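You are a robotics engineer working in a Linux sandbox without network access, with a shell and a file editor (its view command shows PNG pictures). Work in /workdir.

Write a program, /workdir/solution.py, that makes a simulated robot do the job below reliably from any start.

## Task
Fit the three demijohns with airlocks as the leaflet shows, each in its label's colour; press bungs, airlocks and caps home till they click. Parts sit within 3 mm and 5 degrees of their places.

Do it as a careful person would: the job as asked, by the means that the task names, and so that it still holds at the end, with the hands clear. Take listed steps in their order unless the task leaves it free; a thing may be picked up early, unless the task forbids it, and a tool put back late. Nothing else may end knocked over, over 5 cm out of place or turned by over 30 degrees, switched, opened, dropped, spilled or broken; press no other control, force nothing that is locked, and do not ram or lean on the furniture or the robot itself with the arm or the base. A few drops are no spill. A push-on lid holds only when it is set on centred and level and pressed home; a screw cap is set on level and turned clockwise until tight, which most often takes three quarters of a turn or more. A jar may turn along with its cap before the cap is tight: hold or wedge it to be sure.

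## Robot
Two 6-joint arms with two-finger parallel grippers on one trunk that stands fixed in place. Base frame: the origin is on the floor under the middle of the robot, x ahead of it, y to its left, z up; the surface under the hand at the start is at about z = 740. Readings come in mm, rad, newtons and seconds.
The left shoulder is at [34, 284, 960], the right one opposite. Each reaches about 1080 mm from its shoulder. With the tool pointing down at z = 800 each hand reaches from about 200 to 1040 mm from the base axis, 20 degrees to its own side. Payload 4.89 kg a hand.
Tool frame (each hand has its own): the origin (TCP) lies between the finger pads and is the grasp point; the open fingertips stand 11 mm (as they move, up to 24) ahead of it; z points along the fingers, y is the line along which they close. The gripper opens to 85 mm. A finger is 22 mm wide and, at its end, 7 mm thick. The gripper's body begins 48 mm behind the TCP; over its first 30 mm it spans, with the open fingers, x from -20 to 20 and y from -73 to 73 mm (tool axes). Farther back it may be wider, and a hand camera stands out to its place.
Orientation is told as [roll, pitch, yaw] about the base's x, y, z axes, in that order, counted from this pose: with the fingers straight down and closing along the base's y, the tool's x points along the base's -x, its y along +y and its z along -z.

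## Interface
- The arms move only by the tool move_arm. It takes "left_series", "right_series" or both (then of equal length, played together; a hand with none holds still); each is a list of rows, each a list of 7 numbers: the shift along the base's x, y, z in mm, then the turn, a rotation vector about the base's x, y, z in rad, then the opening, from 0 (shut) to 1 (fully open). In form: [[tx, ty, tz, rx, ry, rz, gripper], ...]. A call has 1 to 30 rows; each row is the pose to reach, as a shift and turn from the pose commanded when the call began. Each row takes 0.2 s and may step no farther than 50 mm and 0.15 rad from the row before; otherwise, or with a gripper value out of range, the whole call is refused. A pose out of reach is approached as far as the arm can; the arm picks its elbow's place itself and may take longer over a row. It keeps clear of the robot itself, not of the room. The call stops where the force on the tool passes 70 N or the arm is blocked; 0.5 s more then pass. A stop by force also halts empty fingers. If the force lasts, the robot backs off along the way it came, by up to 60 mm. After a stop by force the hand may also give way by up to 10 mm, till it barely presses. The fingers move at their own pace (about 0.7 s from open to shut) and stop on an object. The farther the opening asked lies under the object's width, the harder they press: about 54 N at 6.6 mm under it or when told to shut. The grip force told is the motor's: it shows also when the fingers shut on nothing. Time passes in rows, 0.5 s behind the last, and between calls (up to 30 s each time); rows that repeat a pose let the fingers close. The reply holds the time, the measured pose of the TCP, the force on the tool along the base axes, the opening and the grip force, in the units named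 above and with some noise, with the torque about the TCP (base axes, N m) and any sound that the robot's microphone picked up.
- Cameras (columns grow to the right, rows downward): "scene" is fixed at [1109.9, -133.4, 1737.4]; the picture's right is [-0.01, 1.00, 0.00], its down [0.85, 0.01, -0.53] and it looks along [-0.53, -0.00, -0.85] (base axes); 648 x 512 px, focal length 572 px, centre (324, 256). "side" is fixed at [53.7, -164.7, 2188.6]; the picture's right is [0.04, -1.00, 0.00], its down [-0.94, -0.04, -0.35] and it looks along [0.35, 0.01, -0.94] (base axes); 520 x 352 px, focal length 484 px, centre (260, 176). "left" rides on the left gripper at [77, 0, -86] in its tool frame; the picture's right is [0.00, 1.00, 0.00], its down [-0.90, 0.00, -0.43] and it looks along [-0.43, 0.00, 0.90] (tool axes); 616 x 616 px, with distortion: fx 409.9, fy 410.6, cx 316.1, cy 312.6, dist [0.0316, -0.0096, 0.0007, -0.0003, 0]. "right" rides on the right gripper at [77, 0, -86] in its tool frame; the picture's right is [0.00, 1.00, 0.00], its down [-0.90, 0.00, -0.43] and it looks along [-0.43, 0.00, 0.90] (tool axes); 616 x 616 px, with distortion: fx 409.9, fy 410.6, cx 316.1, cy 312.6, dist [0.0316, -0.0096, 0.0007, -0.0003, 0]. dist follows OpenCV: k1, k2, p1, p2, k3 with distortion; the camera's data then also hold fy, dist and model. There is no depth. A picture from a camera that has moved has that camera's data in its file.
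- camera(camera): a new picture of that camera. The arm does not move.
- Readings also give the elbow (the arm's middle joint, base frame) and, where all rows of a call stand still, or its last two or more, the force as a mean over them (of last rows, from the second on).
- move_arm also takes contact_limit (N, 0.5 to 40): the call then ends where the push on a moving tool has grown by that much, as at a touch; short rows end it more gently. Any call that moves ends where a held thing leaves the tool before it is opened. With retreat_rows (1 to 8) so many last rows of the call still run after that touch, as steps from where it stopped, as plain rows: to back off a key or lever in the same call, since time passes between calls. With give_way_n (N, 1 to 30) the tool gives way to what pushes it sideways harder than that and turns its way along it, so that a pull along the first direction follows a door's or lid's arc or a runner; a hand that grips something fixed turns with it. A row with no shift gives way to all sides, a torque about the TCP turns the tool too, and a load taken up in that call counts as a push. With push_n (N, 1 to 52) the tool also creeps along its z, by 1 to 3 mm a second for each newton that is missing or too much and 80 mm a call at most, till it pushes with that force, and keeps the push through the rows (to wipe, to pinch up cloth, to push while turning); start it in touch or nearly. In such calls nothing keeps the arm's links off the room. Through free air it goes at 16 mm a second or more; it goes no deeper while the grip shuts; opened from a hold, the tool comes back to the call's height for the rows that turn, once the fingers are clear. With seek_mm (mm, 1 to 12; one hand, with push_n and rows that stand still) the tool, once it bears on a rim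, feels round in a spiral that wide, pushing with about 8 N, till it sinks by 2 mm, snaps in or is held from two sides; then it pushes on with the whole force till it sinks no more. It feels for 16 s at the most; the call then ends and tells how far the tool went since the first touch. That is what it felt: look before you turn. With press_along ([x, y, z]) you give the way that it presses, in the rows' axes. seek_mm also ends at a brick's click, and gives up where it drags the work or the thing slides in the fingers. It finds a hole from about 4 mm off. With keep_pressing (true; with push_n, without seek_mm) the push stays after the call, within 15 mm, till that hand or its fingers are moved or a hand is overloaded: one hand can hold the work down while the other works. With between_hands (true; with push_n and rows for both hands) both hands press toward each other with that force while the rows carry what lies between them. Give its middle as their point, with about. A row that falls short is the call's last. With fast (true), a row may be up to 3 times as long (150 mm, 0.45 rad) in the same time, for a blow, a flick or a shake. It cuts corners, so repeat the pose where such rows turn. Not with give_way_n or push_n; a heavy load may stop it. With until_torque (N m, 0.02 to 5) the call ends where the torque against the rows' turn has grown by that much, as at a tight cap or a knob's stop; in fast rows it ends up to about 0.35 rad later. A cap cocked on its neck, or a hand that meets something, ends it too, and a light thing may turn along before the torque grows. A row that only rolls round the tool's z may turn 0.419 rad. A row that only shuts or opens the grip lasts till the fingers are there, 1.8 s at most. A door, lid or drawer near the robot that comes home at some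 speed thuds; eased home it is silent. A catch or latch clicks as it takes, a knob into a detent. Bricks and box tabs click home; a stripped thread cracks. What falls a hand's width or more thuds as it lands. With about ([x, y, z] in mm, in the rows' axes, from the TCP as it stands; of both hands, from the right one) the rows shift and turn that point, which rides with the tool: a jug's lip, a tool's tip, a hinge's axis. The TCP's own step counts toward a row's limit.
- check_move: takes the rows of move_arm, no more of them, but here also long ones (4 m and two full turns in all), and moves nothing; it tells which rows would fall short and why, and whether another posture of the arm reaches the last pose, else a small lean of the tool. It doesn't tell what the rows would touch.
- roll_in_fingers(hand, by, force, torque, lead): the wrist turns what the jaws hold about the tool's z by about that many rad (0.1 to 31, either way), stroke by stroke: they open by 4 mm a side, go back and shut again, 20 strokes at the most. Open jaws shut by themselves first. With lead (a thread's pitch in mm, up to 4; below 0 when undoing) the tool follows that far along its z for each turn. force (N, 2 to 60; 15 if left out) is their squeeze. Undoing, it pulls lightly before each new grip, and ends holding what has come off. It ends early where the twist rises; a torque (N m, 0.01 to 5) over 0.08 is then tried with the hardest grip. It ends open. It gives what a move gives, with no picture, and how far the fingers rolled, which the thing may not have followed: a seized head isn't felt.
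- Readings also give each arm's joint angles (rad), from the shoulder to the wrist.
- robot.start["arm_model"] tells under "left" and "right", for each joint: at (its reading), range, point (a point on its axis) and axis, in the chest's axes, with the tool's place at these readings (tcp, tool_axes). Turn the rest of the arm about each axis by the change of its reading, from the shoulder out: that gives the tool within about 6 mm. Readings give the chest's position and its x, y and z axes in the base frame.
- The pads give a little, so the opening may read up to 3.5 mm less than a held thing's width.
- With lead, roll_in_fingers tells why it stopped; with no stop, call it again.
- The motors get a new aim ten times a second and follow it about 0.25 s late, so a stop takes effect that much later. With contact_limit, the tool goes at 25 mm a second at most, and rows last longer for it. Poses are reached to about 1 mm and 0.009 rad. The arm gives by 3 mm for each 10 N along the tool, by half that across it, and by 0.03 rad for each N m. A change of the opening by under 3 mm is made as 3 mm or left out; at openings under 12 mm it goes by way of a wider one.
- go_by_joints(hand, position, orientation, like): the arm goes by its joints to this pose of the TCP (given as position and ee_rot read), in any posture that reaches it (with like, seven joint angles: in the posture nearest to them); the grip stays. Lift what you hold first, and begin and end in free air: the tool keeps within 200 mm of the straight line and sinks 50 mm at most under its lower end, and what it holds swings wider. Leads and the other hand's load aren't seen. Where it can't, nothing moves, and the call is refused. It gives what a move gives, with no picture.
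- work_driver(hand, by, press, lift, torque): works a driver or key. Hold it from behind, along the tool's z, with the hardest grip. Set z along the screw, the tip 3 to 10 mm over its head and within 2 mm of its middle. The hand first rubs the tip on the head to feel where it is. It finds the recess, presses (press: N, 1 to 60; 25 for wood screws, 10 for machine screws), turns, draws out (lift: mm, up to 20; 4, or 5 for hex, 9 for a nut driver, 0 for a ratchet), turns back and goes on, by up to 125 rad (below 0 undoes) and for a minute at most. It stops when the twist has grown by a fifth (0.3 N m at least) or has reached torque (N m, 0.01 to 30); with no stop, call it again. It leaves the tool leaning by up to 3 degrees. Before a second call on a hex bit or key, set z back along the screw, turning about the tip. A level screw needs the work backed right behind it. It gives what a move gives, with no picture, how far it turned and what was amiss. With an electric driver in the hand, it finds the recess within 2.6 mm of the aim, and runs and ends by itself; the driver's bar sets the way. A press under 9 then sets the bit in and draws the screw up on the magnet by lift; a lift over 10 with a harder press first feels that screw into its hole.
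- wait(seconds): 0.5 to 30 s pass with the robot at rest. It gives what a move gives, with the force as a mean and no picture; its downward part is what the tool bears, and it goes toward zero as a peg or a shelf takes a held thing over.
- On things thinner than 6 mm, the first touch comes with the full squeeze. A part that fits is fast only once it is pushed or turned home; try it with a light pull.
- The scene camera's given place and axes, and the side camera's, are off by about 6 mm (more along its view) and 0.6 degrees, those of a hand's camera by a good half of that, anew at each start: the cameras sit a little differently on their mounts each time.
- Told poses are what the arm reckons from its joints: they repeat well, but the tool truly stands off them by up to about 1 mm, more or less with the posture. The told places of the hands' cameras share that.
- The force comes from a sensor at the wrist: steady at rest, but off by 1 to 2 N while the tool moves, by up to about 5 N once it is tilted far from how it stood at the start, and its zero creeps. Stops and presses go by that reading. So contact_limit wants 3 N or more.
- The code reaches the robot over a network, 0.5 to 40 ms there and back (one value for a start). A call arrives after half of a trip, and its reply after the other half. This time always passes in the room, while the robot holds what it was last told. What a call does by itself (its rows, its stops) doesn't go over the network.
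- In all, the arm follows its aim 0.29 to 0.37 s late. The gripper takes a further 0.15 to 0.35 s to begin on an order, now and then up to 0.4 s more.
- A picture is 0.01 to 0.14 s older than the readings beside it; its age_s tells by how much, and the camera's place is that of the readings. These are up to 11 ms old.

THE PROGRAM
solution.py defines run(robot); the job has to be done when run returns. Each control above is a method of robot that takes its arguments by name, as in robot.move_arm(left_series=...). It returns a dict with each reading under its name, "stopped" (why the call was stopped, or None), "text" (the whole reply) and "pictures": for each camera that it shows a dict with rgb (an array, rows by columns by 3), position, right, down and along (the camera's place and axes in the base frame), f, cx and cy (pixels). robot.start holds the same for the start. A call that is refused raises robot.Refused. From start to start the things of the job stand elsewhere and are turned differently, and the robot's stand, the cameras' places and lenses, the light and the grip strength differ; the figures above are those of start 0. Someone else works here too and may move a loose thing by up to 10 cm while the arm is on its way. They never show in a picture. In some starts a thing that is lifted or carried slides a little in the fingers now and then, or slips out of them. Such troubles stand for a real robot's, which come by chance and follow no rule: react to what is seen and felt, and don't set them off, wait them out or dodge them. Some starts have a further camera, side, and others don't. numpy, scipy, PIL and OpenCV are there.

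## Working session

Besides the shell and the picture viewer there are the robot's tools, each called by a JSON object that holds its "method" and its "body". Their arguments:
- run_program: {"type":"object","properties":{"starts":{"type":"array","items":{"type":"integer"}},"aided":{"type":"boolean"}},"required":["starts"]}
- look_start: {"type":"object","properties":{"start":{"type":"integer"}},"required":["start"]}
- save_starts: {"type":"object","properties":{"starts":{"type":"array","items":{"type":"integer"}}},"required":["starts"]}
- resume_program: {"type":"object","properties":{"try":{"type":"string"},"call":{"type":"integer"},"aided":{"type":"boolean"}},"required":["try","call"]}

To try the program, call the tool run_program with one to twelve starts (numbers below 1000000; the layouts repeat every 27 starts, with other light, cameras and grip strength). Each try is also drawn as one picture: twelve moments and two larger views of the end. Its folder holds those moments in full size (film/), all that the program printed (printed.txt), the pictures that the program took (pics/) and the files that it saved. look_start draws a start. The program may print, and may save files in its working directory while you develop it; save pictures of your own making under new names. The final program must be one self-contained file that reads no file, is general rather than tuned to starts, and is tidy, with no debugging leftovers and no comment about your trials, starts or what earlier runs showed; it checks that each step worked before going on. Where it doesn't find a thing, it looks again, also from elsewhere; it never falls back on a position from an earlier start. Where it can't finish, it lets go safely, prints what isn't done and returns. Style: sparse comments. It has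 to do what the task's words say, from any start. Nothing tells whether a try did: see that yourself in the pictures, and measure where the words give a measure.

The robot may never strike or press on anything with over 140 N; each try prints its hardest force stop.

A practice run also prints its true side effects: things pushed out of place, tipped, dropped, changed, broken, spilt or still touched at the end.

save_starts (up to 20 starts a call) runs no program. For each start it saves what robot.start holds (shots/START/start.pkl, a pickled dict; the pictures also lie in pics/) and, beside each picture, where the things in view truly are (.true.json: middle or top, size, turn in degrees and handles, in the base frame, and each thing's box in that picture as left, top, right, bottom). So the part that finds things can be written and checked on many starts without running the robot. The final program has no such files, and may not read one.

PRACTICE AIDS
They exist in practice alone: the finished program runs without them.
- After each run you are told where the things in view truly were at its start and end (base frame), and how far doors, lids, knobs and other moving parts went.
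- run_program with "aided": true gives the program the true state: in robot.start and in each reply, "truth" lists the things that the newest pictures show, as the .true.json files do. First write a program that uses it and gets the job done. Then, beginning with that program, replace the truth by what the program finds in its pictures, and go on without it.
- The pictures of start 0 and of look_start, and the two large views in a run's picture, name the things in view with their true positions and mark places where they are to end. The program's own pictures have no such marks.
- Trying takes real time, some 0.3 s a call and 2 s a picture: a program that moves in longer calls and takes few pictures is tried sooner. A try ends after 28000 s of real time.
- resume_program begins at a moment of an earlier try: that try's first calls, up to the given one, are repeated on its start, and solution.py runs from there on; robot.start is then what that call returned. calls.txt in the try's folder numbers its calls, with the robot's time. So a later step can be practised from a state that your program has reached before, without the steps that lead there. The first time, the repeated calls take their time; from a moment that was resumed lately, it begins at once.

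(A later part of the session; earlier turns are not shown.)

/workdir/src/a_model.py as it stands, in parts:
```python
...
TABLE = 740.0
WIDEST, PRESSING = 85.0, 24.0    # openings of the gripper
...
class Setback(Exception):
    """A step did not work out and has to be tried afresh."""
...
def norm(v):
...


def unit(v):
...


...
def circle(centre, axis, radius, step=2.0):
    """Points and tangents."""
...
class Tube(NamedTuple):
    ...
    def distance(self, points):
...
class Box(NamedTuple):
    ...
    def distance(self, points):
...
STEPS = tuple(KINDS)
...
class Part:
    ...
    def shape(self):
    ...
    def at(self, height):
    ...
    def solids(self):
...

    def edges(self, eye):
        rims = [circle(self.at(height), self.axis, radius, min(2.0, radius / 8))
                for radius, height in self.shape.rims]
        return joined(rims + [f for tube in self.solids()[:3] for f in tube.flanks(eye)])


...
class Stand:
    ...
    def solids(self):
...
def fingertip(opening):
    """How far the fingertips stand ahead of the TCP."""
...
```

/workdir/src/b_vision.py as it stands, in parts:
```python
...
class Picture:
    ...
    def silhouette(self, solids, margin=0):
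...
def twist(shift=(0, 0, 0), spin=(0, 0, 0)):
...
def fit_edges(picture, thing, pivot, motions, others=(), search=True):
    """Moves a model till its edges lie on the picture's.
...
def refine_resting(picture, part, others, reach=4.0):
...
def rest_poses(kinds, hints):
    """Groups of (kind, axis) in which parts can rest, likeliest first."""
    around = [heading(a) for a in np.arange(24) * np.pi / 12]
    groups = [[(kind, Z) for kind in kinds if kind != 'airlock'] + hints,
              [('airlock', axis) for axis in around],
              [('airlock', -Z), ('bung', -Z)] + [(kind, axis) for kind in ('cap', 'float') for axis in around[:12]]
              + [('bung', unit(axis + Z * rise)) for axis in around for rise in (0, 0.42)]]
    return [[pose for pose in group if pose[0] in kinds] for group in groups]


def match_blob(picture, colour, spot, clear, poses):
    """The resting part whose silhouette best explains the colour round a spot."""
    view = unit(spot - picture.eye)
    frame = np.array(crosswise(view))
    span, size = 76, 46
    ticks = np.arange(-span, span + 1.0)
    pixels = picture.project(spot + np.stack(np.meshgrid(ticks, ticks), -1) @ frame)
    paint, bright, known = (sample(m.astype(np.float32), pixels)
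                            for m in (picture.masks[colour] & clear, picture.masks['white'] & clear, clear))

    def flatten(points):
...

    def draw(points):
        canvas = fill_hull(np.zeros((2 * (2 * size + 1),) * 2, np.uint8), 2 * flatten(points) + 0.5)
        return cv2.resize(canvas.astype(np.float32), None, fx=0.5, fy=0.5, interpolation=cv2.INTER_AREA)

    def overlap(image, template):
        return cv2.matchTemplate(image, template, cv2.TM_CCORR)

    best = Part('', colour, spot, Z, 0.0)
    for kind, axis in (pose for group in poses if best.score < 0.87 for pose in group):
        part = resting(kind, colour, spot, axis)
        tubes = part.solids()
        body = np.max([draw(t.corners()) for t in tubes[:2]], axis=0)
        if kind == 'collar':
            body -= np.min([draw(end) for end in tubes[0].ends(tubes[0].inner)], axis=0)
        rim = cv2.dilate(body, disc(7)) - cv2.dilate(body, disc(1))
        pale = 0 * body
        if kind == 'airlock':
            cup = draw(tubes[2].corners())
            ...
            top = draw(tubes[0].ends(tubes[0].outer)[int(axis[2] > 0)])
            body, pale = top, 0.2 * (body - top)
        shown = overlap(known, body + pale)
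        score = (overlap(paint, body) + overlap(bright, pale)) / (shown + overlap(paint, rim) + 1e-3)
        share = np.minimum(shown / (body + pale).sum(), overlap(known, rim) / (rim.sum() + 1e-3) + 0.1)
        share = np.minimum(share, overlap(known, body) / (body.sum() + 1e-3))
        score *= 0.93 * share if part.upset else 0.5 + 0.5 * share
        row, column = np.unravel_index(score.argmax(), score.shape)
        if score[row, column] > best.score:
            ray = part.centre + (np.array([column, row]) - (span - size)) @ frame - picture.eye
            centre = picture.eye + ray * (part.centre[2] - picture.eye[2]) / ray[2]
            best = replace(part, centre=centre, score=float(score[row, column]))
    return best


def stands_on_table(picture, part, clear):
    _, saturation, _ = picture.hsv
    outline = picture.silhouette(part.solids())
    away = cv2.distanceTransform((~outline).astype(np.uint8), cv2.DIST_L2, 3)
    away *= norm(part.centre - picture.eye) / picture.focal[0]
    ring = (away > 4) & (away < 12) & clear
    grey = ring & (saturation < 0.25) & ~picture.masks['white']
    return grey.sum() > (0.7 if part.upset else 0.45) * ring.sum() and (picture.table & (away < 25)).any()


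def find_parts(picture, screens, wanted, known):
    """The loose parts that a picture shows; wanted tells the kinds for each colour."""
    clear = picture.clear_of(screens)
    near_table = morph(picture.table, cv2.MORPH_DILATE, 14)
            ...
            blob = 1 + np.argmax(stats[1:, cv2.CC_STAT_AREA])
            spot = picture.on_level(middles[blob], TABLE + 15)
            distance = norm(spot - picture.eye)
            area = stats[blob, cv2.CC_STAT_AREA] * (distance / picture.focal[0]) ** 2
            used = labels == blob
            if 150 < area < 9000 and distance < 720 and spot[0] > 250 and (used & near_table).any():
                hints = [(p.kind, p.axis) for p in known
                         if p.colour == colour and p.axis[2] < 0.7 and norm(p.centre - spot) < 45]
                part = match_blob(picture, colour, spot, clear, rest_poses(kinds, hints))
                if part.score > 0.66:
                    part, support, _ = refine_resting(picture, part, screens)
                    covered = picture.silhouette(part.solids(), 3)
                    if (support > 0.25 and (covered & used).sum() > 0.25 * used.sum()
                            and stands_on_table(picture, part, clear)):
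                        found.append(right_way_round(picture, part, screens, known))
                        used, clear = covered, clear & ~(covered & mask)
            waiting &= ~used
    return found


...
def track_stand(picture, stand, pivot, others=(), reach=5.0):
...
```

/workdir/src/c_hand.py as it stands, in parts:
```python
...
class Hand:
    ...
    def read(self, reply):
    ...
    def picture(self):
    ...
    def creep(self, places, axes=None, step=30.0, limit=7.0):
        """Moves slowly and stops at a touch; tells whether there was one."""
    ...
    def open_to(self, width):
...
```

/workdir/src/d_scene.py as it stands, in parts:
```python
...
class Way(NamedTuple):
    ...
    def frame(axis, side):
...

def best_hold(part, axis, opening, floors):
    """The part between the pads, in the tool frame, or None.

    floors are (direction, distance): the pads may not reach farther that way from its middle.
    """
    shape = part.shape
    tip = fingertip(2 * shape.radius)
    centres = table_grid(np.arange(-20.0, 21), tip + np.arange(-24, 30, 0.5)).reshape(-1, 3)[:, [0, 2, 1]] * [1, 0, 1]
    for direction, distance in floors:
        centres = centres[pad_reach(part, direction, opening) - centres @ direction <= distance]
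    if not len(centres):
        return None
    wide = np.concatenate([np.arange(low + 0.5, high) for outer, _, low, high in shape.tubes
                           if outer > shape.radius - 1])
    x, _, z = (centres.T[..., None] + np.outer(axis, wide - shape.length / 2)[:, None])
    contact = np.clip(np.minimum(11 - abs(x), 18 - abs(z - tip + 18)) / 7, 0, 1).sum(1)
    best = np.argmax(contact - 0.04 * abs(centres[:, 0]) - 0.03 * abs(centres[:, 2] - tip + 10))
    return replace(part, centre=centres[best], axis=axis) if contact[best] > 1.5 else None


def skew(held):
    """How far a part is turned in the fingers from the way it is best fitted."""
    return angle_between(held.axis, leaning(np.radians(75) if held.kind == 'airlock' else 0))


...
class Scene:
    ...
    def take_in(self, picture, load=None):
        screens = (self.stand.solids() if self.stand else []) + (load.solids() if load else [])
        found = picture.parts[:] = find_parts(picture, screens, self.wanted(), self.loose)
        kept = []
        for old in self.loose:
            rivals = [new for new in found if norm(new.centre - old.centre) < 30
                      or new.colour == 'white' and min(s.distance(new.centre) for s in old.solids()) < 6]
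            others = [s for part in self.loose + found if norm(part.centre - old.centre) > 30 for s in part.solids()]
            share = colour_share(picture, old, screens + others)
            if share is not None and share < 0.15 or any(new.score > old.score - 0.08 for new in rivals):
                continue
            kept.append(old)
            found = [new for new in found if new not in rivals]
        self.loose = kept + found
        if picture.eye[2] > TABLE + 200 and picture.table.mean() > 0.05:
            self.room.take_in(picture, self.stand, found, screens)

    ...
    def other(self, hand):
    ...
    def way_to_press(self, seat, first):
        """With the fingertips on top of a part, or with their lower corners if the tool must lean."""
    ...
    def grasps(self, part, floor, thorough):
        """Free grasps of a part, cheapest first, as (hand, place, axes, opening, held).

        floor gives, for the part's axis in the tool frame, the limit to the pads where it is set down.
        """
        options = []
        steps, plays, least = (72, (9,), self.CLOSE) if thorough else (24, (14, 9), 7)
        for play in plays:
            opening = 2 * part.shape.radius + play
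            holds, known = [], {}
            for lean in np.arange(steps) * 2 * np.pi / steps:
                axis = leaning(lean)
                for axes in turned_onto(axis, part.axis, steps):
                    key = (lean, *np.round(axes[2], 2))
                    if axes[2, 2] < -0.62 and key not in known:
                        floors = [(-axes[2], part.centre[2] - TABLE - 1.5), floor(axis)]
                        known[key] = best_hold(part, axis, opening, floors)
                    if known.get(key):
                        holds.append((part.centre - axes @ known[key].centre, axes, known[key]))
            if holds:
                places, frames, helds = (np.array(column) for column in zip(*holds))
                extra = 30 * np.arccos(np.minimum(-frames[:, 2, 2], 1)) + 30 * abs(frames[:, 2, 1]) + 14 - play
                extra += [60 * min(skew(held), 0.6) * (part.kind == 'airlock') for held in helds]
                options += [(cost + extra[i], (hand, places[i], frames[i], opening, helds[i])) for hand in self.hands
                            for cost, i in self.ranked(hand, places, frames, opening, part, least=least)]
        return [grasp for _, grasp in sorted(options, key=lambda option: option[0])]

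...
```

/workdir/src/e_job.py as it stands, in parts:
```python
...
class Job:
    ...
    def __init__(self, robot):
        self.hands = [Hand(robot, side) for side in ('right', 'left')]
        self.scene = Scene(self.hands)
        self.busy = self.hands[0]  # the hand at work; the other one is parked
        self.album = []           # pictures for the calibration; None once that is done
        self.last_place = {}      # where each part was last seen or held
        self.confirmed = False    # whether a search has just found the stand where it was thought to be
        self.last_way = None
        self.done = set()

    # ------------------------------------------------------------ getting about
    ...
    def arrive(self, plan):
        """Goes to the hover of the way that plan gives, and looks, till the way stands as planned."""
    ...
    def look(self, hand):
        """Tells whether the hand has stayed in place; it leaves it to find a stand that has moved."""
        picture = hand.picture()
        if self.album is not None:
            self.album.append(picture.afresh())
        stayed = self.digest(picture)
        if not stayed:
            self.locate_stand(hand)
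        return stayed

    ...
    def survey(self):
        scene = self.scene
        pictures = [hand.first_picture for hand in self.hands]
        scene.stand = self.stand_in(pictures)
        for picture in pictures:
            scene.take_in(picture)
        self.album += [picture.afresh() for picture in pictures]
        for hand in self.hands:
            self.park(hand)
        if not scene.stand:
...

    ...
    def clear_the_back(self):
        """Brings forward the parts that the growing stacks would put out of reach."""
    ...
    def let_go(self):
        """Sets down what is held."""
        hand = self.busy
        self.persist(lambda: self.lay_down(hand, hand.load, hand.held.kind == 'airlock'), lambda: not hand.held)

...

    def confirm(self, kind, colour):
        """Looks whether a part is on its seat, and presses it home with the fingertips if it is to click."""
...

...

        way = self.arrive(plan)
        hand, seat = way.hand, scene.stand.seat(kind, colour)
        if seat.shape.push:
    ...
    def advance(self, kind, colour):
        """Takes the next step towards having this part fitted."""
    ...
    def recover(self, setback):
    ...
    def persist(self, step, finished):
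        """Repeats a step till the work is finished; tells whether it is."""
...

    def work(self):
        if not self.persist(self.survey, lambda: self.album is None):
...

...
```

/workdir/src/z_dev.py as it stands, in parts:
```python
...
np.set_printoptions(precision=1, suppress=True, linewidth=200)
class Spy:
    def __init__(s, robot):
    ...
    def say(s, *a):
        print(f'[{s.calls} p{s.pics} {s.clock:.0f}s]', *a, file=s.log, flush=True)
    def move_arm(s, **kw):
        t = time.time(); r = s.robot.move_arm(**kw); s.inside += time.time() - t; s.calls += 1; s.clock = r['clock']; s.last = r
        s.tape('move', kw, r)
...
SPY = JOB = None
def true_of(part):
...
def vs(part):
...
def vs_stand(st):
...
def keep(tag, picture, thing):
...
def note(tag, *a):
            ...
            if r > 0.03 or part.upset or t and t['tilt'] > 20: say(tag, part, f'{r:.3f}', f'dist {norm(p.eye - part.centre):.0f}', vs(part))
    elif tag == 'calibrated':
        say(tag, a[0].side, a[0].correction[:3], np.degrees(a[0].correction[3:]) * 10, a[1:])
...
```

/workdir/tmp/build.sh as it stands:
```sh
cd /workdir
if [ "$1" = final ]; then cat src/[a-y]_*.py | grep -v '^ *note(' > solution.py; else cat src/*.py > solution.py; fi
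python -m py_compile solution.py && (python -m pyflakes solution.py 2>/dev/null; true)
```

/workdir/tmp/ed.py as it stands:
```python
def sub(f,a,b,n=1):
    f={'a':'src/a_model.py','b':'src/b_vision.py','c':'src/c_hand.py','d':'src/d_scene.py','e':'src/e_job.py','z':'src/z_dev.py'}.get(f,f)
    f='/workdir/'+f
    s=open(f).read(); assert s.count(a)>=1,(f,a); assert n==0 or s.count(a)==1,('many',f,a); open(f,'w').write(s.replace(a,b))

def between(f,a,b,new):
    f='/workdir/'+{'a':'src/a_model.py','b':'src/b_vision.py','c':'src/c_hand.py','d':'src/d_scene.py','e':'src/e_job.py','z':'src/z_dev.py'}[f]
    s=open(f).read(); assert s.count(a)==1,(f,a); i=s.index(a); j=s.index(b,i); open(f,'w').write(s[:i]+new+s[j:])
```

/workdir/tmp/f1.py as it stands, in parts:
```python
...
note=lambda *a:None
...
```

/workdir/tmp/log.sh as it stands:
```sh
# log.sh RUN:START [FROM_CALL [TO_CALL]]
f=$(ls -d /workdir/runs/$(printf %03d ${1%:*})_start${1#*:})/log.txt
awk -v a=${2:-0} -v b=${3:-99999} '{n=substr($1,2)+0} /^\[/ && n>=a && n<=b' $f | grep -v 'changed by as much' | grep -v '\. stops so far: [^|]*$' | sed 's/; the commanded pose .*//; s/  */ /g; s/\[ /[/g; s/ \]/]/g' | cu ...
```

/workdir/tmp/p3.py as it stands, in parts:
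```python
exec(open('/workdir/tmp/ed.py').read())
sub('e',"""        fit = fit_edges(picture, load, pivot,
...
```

```bash
cd /workdir && cat > tmp/p4.py <<'EOF'
exec(open('/workdir/tmp/ed.py').read())
sub('b',"""              [('airlock', -Z), ('bung', -Z)] + [(kind, axis) for kind in ('cap', 'float') for axis in around[:12]]
              + [('bung', unit(axis + Z * rise)) for axis in around for rise in (0, 0.42)]]
""","""              [('airlock', -Z), ('bung', -Z)] + [(kind, axis) for kind in ('cap', 'float') for axis in around[:12]],
              [('bung', unit(axis + Z * 0.48)) for axis in around], [('bung', axis) for axis in around]]
""")
sub('b',"""def match_blob(picture, colour, spot, clear, poses):
    \"\"\"The resting part whose silhouette best explains the colour round a spot.\"\"\"
""","""def match_blob(picture, colour, spot, clear, poses):
    \"\"\"For each (kind, axis), the resting part whose silhouette best explains the colour round a spot.\"\"\"
""")
sub('b',"""    best = Part('', colour, spot, Z, 0.0)
    for kind, axis in (pose for group in poses if best.score < 0.87 for pose in group):
""","""    for kind, axis in poses:
""")
between('b',"""        if score[row, column] > best.score:""","def stands_on_table","""        ray = part.centre + (np.array([column, row]) - (span - size)) @ frame - picture.eye
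        centre = picture.eye + ray * (part.centre[2] - picture.eye[2]) / ray[2]
        yield replace(part, centre=centre, score=float(score[row, column]))


def identify(picture, colour, spot, clear, groups, screens):
    \"\"\"The fit that best explains a blob by both silhouette and edges, or None.\"\"\"
    best, fits = None, []
    for poses in groups:
        parts = sorted(match_blob(picture, colour, spot, clear, poses), key=lambda part: -part.score)
        fits += [refine_resting(picture, part, screens) for part in parts[:3]
                 if part.score > max(0.66, parts[0].score - 0.1)]
        best = max(fits, key=lambda fit: fit.thing.score + 0.6 * fit.support, default=None)
        if best and best.thing.score > 0.8 and best.thing.score + best.support > 1.55:
            break
    return best


""")
between('b',"""                part = match_blob(picture, colour, spot, clear, rest_poses(kinds, hints))""","""                    covered = picture.silhouette(part.solids(), 3)""","""                fit = identify(picture, colour, spot, clear, rest_poses(kinds, hints), screens)
                if fit:
                    part, support, _ = fit
""")
EOF
python tmp/p4.py; sed -i "s/^E=\[\];sc/note=lambda *a:None\nE=[];sc/" tmp/v3.py; time python tmp/v3.py 2>&1 | cut -c1-170
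```

```text
13 MISS left blue airlock [ 97.75 389.41]
19 BAD left white float 0.68 | blue collar [-138.21  343.58    5.2 ] [0.01 1.   0.  ] [422.36  22.16]
20 BAD right red bung 0.67 | red cap [-6.92 -1.06  4.  ] [0. 0. 1.] [212.23 446.76]
27 BAD right yellow bung 0.7 | yellow cap [-4.49 10.44  4.  ] [0. 0. 1.] [  5.79 190.53]
28 BAD right white float 0.66 | red airlock [14.08  4.75 -7.8 ] [-0.74  0.67  0.  ] [ 26.07 265.74]
30 BAD left white float 0.71 | white float [-2.14 19.27  0.5 ] [0. 0. 1.] [ 16.07 181.13]
33 BAD right white float 0.71 | blue airlock [-12.73  17.82  -7.8 ] [0.88 0.48 0.  ] [192.52 383.28]
39 BAD left white float 0.96 | white float [  4.97 -15.34   0.5 ] [0. 0. 1.] [ 55.29 293.87]
42 BAD right white float 0.67 | yellow airlock [31.28 17.47 -7.8 ] [-0.65  0.76  0.  ] [414.8 432.9]
44 BAD right white float 0.68 | yellow airlock [ 0.66 17.86 -7.8 ] [1.   0.01 0.  ] [ 25.39 320.94]
45 BAD right white float 0.71 | red airlock [26.75 -2.32 -7.8 ] [0.32 0.95 0.  ] [383.34 366.13]
46 BAD left white float 0.67 | yellow airlock [ 2.16 23.52 -7.8 ] [1.   0.07 0.  ] [ 35.01 309.11]
collar [0.66 0.7  0.87 0.94]
bung [0.7  0.82 0.96 0.99]
airlock [0.66 0.7  0.9  0.95]
float [0.67 0.81 0.95 0.99]
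cap [0.66 0.8  0.98 0.99]
1.2879027889129964 4.488097906112671
real	2m30.071s
user	2m35.142s
sys	0m1.783s
```

```bash
cd /workdir && bash tmp/log.sh 15:12 208 260 | head -30; grep -h "^\[[^]]*\] grasp" runs/015_*/log.txt | grep -v 'z \[ *-\?0\. *-\?0\. *-10\. *\]' | sed 's/  */ /g' | cut -c1-170 | head -40
```

```text
[208 p56 465s] . stops so far: 1, the hardest at 70 N | stopped in row 3 (right hand): the held thing left the tool
[210 p56 468s] ===== airlock blue real 666 in robot 476
[213 p57 476s] grasp right [686.1 -627.8 778.5] hover [27.4 26.8 93.6] z [-3.9 -3.8 -8.4] x [-8.8 4.1 2.2] gap 15 held [10. 0. 25.9] fits err [0.1 0.3 0.] tilt 90/90
[215 p58 481s] at grasp 0.79/175 0.66 [667.3 -633.7 759.] err [0.3 0.3 0.] tilt 90/90
[217 p58 484s] !!! Trying again: the blue airlock is not in the fingers
[218 p58 484s] . stops so far: 1, the hardest at 70 N | stopped in row 1 (right hand): the held thing left the tool
[224 p61 498s] stand right 0.83/119 [769.1 -134.1] -0.0
[224 p61 498s] !!! Trying again: there is no free grasp of the blue airlock
[225 p62 498s] stand right 0.78/117 [769.1 -134.1] 0.1
[229 p64 514s] stand right 0.80/120 [769.1 -133.8] 0.0
[229 p64 514s] !!! Trying again: there is no free grasp of the blue airlock
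[230 p65 514s] stand right 0.83/122 [769. -133.8] 0.1
[234 p67 530s] stand right 0.78/119 [769.2 -133.9] -0.0
[234 p67 530s] !!! Trying again: there is no free grasp of the blue airlock
[235 p68 530s] stand right 0.78/118 [769.2 -133.9] -0.0
[239 p70 546s] stand right 0.83/121 [769.4 -134.1] 0.0
[239 p70 546s] !!! Trying again: there is no free grasp of the blue airlock
[240 p71 546s] stand right 0.81/120 [769.3 -134.2] 0.0
[244 p73 562s] stand right 0.83/122 [769.1 -133.9] 0.0
[244 p73 562s] !!! Trying again: there is no free grasp of the blue airlock
[245 p74 562s] stand right 0.81/120 [769.2 -133.9] 0.0
[249 p76 578s] stand right 0.80/119 [769.2 -134.2] 0.0
[249 p76 578s] !!! Trying again: there is no free grasp of the blue airlock
[250 p77 578s] stand right 0.80/118 [769.2 -134.1] 0.0
[254 p79 593s] stand right 0.79/122 [769.2 -133.9] 0.0
[254 p79 593s] !!! Trying again: there is no free grasp of the blue airlock
[255 p80 593s] stand right 0.82/122 [769.2 -134.] -0.0
[259 p82 609s] stand right 0.82/121 [769.2 -133.8] 0.0
[259 p82 609s] !!! Trying again: there is no free grasp of the blue airlock
[260 p83 609s] stand right 0.84/116 [769.3 -140.1] 0.0
[41 p17 120s] grasp right [ 911.1 -190.5 774.3] hover [ -8.6 28. 192.3] z [ 1.1 -3.4 -9.3] x [ 8.8 -4.1 2.5] gap 19 held [ 0. 0. 16.4] err [0.8 0.9 0. ] tilt 90/90
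[60 p22 169s] grasp right [890.9 -95.9 764. ] hover [ 0. 0. 195.] z [-1.8 6.8 -7.1] x [ 1.8 -6.8 -7.1] gap 10 held [ 8. 0. 17.4] err [ 0.2 -1.5 0. ] tilt 0/0
[113 p39 275s] grasp right [660.7 -60.4 764.1] hover [-42.5 -11.4 199.2] z [ 2.5 0.7 -9.7] x [-9.3 -2.5 -2.6] gap 26 held [ 5. 0. 17.4] fits err [-0.7 -0.5 0. ] tilt 0/0
[179 p54 402s] grasp right [759.1 141.5 780.1] hover [-40.3 -23.3 208.9] z [ 2.2 1.3 -9.7] x [-8.4 -4.8 -2.6] gap 23 held [ 6. 0. 25.4] fits err [0.8 0.9 0. ] tilt 0/0
[237 p64 503s] grasp right [476.4 -10.8 768.4] hover [ 0.5 18.1 102.6] z [-0.1 -2.6 -9.7] x [-0.2 -9.7 2.6] gap 39 held [12. 0. 12.9] fits err [ 0.1 -0.7 0. ] tilt 90/90
[256 p68 543s] grasp right [ 715.1 -456.8 768.4] hover [ 57.4 15.9 257.2] z [-2.5 -0.7 -9.7] x [-9.3 -2.6 2.6] gap 13 held [12. 0. 12.9] fits err [-0.3 0.2 0. ] tilt 90/9
[275 p72 593s] grasp right [ 620. -528.1 768.4] hover [ 15.6 32.7 170.2] z [-1.1 -2.3 -9.7] x [-4.2 -8.7 2.6] gap 39 held [12. 0. 12.9] fits err [0.6 0.4 0. ] tilt 90/90
[336 p87 724s] grasp left [951.6 26.3 789.6] hover [-125.6 33.6 260.2] z [ 4.8 -1.3 -8.7] x [-8.4 2.2 -5. ] gap 22 held [14. 0. 31.3] fits err [-0. -0.6 0.5] tilt 0/0
[396 p101 834s] grasp right [ 919.2 -452.4 768.1] hover [-60. 16.1 266.8] z [ 2.5 -0.7 -9.7] x [-9.3 2.5 -2.6] gap 18 held [ 5. 0. 16.8] fits err [ 0.7 -0.3 0.5] tilt 0/0
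[47 p19 155s] grasp right [891.3 -73.5 767.9] hover [-11.4 -42.5 199.2] z [ 0.7 2.5 -9.7] x [-2.5 -9.3 -2.6] gap 15 held [ 2. 0. 12.3] err [-0.3 0.7 0.5] tilt 0/0
[83 p28 235s] grasp left [739.1 206.3 764.1] hover [-38.8 0. 179.9] z [ 2.6 0. -9.7] x [-9.7 0. -2.6] gap 39 held [ 5. 0. 17.4] fits err [0.8 0.3 0. ] tilt 0/0
[122 p39 305s] grasp left [933.2 153.7 780.6] hover [-86.9 23.3 190.9] z [ 4.8 -1.3 -8.7] x [-8.4 2.2 -5. ] gap 46 held [10. 0. 24.9] fits err [ 0.9 -0.3 0. ] tilt 0/0
[213 p57 476s] grasp right [ 686.1 -627.8 778.5] hover [27.4 26.8 93.6] z [-3.9 -3.8 -8.4] x [-8.8 4.1 2.2] gap 15 held [10. 0. 25.9] fits err [0.1 0.3 0. ] tilt 90/90
[88 p29 209s] grasp right [934.7 4.5 764.1] hover [-38.1 -22. 199.2] z [ 2.2 1.3 -9.7] x [-8.4 -4.8 -2.6] gap 18 held [ 5. 0. 17.4] fits err [-0.5 0.3 0. ] tilt 0/0
[108 p34 250s] grasp left [787.5 89.2 764.1] hover [-37.5 10. 179.9] z [ 2.5 -0.7 -9.7] x [-9.3 2.5 -2.6] gap 39 held [ 5. 0. 17.4] fits err [0.2 0.3 0. ] tilt 0/0
[238 p61 495s] grasp right [ 873.7 -713.1 771.5] hover [ 0.1 18.1 102.6] z [-0. -2.6 -9.7] x [ 0.1 9.7 -2.6] gap 17 held [ 0. 0. 12.9] err [0.7 0.6 0. ] tilt 90/90
[275 p70 573s] grasp right [ 528.5 -323.3 768.4] hover [ 58.9 8.5 257.2] z [-2.6 -0.4 -9.7] x [-9.6 -1.4 2.6] gap 39 held [12. 0. 12.9] fits err [-0.3 1.6 0. ] tilt 90/90
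[370 p94 761s] grasp right [ 883.4 -388.6 768.1] hover [ 0. 0. 265.] z [-0.7 2.5 -9.7] x [-2.5 9.3 2.6] gap 9 held [-5. 0. 16.8] fits err [0.5 0.9 0.5] tilt 0/0
[62 p25 171s] grasp left [721.7 254.5 764.1] hover [-30. 8. 150.9] z [ 2.5 -0.7 -9.7] x [ 9.3 -2.5 2.6] gap 39 held [-5. 0. 17.4] fits err [1.3 0.6 0. ] tilt 0/0
[174 p52 382s] grasp right [621. -67.5 780.1] hover [-45. -12.1 208.9] z [ 2.5 0.7 -9.7] x [-9.3 -2.5 -2.6] gap 21 held [ 6. 0. 25.4] fits err [ 0.8 -0.3 0. ] tilt 0/0
[251 p68 555s] grasp right [ 586.9 -410.2 768.4] hover [ 0. 0. 255.] z [ 0.5 2.5 -9.7] x [1.9 9.5 2.6] gap 31 held [12. 0. 12.9] fits err [0.8 0.5 0. ] tilt 90/90
[272 p72 611s] grasp right [ 675.9 -471. 778. ] hover [ 38.3 124.2 260.2] z [-1.5 -4.8 -8.7] x [ 9.6 -2.9 0. ] gap 28 held [ 9. 0. 21.9] fits err [ 0.2 -0.1 0. ] tilt 90/
[299 p78 690s] grasp left [832.9 26.5 789.6] hover [ 33.6 125.6 260.2] z [-1.3 -4.8 -8.7] x [ 2.2 8.4 -5. ] gap 9 held [14. 0. 31.3] fits err [2. 0.1 0.5] tilt 0/0
[383 p98 849s] grasp right [ 657.7 -562.5 768.5] hover [-30.3 17.5 95.6] z [ 4.3 -2.5 -8.7] x [-7.5 4.3 -5. ] gap 17 held [ 6. 0. 17.3] fits err [ 1.7 -0.2 0.5] tilt 0/0
[402 p102 884s] grasp right [ 897.4 -215.6 768.1] hover [ 0. -62.1 266.8] z [ 0. 2.6 -9.7] x [0. 9.7 2.6] gap 15 held [-5. 0. 16.8] fits err [ 0.4 -0.1 0.5] tilt 0/0
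[47 p18 147s] grasp right [ 969.6 -268.6 771.5] hover [-43.3 7.7 199.2] z [ 2.5 -0.5 -9.7] x [ 9.5 -1.7 2.6] gap 15 held [ 0. 0. 12.9] err [0.9 0.8 0. ] tilt 90/90
[66 p22 193s] grasp left [958. 125.2 764.1] hover [-42.5 11.4 199.2] z [ 2.5 -0.7 -9.7] x [-9.3 2.5 -2.6] gap 26 held [ 5. 0. 17.4] err [-0.3 -0.7 0. ] tilt 0/0
[103 p31 273s] grasp right [933.3 -64.4 763.5] hover [-25.2 -11.7 192.6] z [ 1.6 0.7 -9.8] x [8.9 4.2 1.7] gap 7 held [-5. 0. 16.9] fits err [-0.5 -1.2 0. ] tilt 0/0
[202 p53 451s] grasp left [848.7 182.7 780.1] hover [-37.5 10. 179.9] z [ 2.5 -0.7 -9.7] x [-9.3 2.5 -2.6] gap 50 held [ 6. 0. 25.4] fits err [ 0.5 -0.5 0. ] tilt 0/0
[232 p58 511s] grasp right [518.9 -61.8 768.5] hover [-11.3 14.5 102.5] z [ 1.6 -2.1 -9.6] x [ 6. -7.6 2.6] gap 39 held [12. 0. 12.9] fits err [ 0.1 -0.6 0.1] tilt 90/90
[255 p63 558s] grasp left [ 537.8 -384.3 768.4] hover [-13.6 11.9 102.6] z [ 1.9 -1.7 -9.7] x [ 7.3 -6.4 2.6] gap 39 held [12. 0. 12.9] fits err [-0.9 -1.1 0. ] tilt 90/9
[278 p67 611s] grasp right [ 962.7 -400. 768.4] hover [-56.3 -19.4 257.2] z [ 2.4 0.8 -9.7] x [9.1 3.1 2.6] gap 15 held [12. 0. 12.9] fits err [ 0.8 -0.2 0. ] tilt 90/90
[324 p79 724s] grasp left [887.5 95.7 789.6] hover [-81.3 81.3 234.2] z [ 3.5 -3.5 -8.7] x [-6.1 6.1 -5. ] gap 16 held [14. 0. 31.3] fits err [-0. -0.7 0.5] tilt 0/0
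[343 p84 766s] grasp right [ 725.9 -456.7 789.5] hover [-57.5 15.4 257.2] z [ 2.5 -0.7 -9.7] x [-9.3 2.5 -2.6] gap 52 held [ 9. 0. 32.8] fits err [ 0.7 -0.7 0.5] tilt 0/0
[399 p97 875s] grasp right [ 962. -188.6 764.9] hover [-24.8 -92.4 266. ] z [ 1.8 6.8 -7.1] x [-1.8 -6.8 -7.1] gap 9 held [ 5. 0. 15.3] err [0.9 1.4 0.5] tilt 0/0
[422 p103 922s] grasp right [ 624.7 -424.7 768.1] hover [-22.5 6. 121.9] z [ 2.5 -0.7 -9.7] x [-9.3 2.5 -2.6] gap 41 held [ 5. 0. 16.8] fits err [0.2 0.4 0.5] tilt 0/0
```

```bash
cd /workdir && cat > tmp/p5.py <<'EOF'
exec(open('/workdir/tmp/ed.py').read())
between('d',"""    wide = np.concatenate([np.arange(low + 0.5, high)""","def skew","""    depths = bites(shape, centres, axis)
    best = np.argmax(np.clip(depths / 7, 0, 1).sum(1) - 0.04 * abs(centres[:, 0]) - 0.03 * abs(centres[:, 2] - tip + 10))
    return replace(part, centre=centres[best], axis=axis) if depths[best].max() > 3.4 else None


""")
sub('d',"""def best_hold(""",'''def bites(shape, centres, axis):
    """How far within the pads' outline each mm of a part's widest stretch lies, for centres in the tool frame."""
    wide = np.concatenate([np.arange(low + 0.5, high) for outer, _, low, high in shape.tubes if outer > shape.radius - 1])
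    x, _, z = centres.T[..., None] + np.outer(axis, wide - shape.length / 2)[:, None]
    return np.minimum(11 - abs(x), 18 - abs(z - fingertip(2 * shape.radius) + 18))


def best_hold(''')
sub('d',"""                extra += [60 * min(skew(held), 0.6) * (part.kind == 'airlock') for held in helds]
""","""                extra += [60 * min(skew(held), 0.6) * (part.kind == 'airlock')
                          + 8 * max(6 - bites(part.shape, held.centre[None], held.axis).max(), 0) for held in helds]
""")
sub('d',"""            rivals = [new for new in found if norm(new.centre - old.centre) < 30
                      or new.colour == 'white' and min(s.distance(new.centre) for s in old.solids()) < 6]
""","""            rivals = [new for new in found if new.overlaps(old) or old.overlaps(new)]
""")
sub('a',"""    def edges(self, eye):
        rims = [circle(self.at(height)""","""    def overlaps(self, other):
        return norm(other.centre - self.centre) < 28 or min(s.distance(other.centre) for s in self.solids()) < 6

    def edges(self, eye):
        rims = [circle(self.at(height)""")
# inspection
sub('e',"""        picture = hand.picture()
        if self.album is not None:
""","""        picture = self.latest = hand.picture()
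        if self.album is not None:
""")
sub('e',"""        self.last_way = None
        self.done = set()
""","""        self.latest = None        # the picture of the last look
        self.last_way = None
        self.done = set()
""")
between('e',"    def confirm(self, kind, colour):","        hand, seat = way.hand, scene.stand.seat(kind, colour)",'''    def hover_over(self, kind, colour):
        def plan():
            way = self.scene.way_to_press(self.scene.stand.seat(kind, colour), self.busy)
            if not way:
                raise Setback(f'no way to the {colour} {kind}')
            return way

        return self.arrive(plan)

    def stands_straight(self, colour):
        """Looks whether a finished stack has its cap over the middle of its demijohn."""
        try:
            self.hover_over('cap', colour)
        except Setback as setback:
            self.recover(setback)
            return False
        stand = self.scene.stand
        stacks = [solid for c, kind in stand.fitted for solid in stand.seat(kind, c).solids()]
        bare = track_stand(self.latest, replace(stand, fitted=frozenset()), stand.centre, stacks, 2.0)
        seat = bare.thing.seat('cap', colour)
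        fit = fit_edges(self.latest, seat, seat.centre, [twist(X * 6), twist(Y * 6)])
        note('straight', self.latest, fit, bare, seat)
        return fit.support > 0.4 and norm(fit.thing.centre - seat.centre) < 2

    def confirm(self, kind, colour):
        """Looks whether a part is on its seat, and presses it home with the fingertips if it is to click."""
        scene = self.scene
        way = self.hover_over(kind, colour)
''')
between('e',"    def work(self):","        for hand in self.hands:\n            with suppress(Setback):",'''    def complete(self, kind, colour):
        note('step', kind, colour)
        self.scene.shunned.clear()
        self.done.discard((colour, kind))
        return self.persist(lambda: self.advance(kind, colour), lambda: (colour, kind) in self.done)

    def work(self):
        if not self.persist(self.survey, lambda: self.album is None):
            return
        colours = self.scene.stand.colours
        for kind in STEPS:
            if kind in ('collar', 'airlock'):
                self.clear_the_back()
            if not all(self.complete(kind, colour) for colour in colours):
                return
        for _ in range(2):
            leaning_stacks = [colour for colour in colours if not self.stands_straight(colour)]
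            if not leaning_stacks or not all(self.complete('cap', colour) for colour in leaning_stacks):
                return

    def finish(self):
        hand = self.busy
        if not self.let_go():
            with suppress(Setback):
                hand.creep([np.append(hand.place[:2], TABLE)], limit=4)
            with suppress(Setback):
                hand.held = None
                hand.open_to(WIDEST)
''')
sub('e','''        """Sets down what is held."""
        hand = self.busy
        self.persist(''','''        """Sets down what is held; tells whether the hand is empty."""
        hand = self.busy
        return self.persist(''')
sub('z',"""    elif tag == 'calibrated':""","""    elif tag == 'straight':
        p, f, bare, seat = a; keep(tag, p, f.thing); t = true_of(seat); ts = [t for t in SPY.T or [] if 'stand' in t['name']]
        say(tag, seat, f'{f.support:.2f}/{f.count}', 'off', f.thing.centre - seat.centre, f'bare {bare.support:.2f}/{bare.count}', vs_stand(bare.thing), vs(f.thing))
    elif tag == 'calibrated':""")
sub('z',"""    def move_arm(s, **kw):
        t = time.time(); r = s.robot.move_arm(**kw);""","""    def sabotage(s, kw):
        if not DROPS or not JOB.busy.held or len(kw) > 1: return False
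        if not hasattr(s, 'rng'):
            s.rng = np.random.default_rng(int(abs(s.start['left_position'][0] * 1000 + s.start['right_position'][1] * 10)) + DROPS)
            s.plan = {int(i): int(s.rng.integers(0, 4)) for i in s.rng.choice(15, 4, replace=False)}
        n = len(JOB.scene.stand.fitted); (key, rows), = kw.items()
        if n not in s.plan or len(rows) < 3 or np.abs(np.array(rows)[-1, :3]).max() < 20: return False
        s.plan[n] -= 1 + (JOB.last_way.places[-1][2] > 850 and len(rows) > 6 and norm(JOB.last_way.places[0] - JOB.busy.place) > 60) * 9
        if s.plan[n] >= 0: return False
        del s.plan[n]
        i = int(s.rng.integers(0, len(rows) - 1)); w = (2 * JOB.busy.held.shape.radius + 14) / 85
        tail = (rows[i:i + 5] + rows[-1:] * 5)[:5]
        kw[key] = (rows[:i] + [r[:6] + [w] for r in tail + tail[-1:] * 2])[:30]
        s.say('DROP', JOB.busy.held, 'row', i, 'of', len(rows), 'at', JOB.busy.place + rows[min(i + 2, len(rows) - 1)][:3])
        return True
    def move_arm(s, **kw):
        s.sabotage(kw)
        t = time.time(); r = s.robot.move_arm(**kw);""")
sub('z',"class Spy:","DROPS = 1\nclass Spy:")
EOF
python tmp/p5.py; bash tmp/build.sh; python -c "import solution"; cat tmp/f1.py | head -40
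```

```text
exec(open('/workdir/tmp/lib.py').read())
note=lambda *a:None
class FR:
    class Refused(Exception): pass
def synth_room(c):
    r=Room(); d=r.cells-c; x,y=d[...,0],d[...,1]
    tab=(abs(x)<450)&(abs(y)<640)
    leaf=(x>235)&(y>-250)&(y<170); pump=np.hypot(x-315,y+500)<95; wood=(abs(x-50)<29)&(abs(y+320)<102)
    r.bare=tab&~leaf&~pump&~wood; r.votes[...,0]=1; r.votes[...,1]=wood; r.votes[...,2]=leaf; r.outline(); return r
def setup(n):
    s,T=load_start(n); parts,stand,holder=truth_parts(T)
    R=FR(); R.start=s; hands=[Hand(R,k) for k in ('right','left')]
    for h in hands:
        a=np.sign(h.arm.base[1])*.45; h.parked=h.arm.inverse(h.arm.base+380*heading(a)+Z*200,turn(Z*a)@DOWN)[0]
    sc=Scene(hands); sc.room=synth_room(stand.centre); sc.stand=stand; sc.loose=parts
    return sc
def desc(sc,w,part):
    g=sc.clearance(w.hand,w.places[-1][None],w.axes,w.opening,ignore=part)[0]
    return f"{w.hand.side[0]}{np.degrees(np.arccos(min(1,-w.axes[2,2]))):.0f}/{g:.0f}"
if __name__=='__main__':
  for n in map(int,sys.argv[1:]):
    sc=setup(n); out=[]; t0=time.time()
    for kind in STEPS:
        for col in sc.stand.colours:
            seat=sc.stand.seat(kind,col); part=[p for p in sc.loose if str(p)==str(seat)][0]
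            w=sc.way_to_grasp(part,seat)
            out.append('S'*(not w.fits)+desc(sc,w,part) if w else f'[NONE {part} {(part.centre-sc.stand.centre)[:2]}]')
            sc.loose.remove(part); sc.stand=sc.stand.with_parts([(col,kind)])
            if KINDS[kind].push and not sc.way_to_press(seat,sc.hands[0]): out.append('[NOPRESS]')
    print(n,sc.stand.centre[:2],' '.join(out),round(time.time()-t0),flush=True)
```

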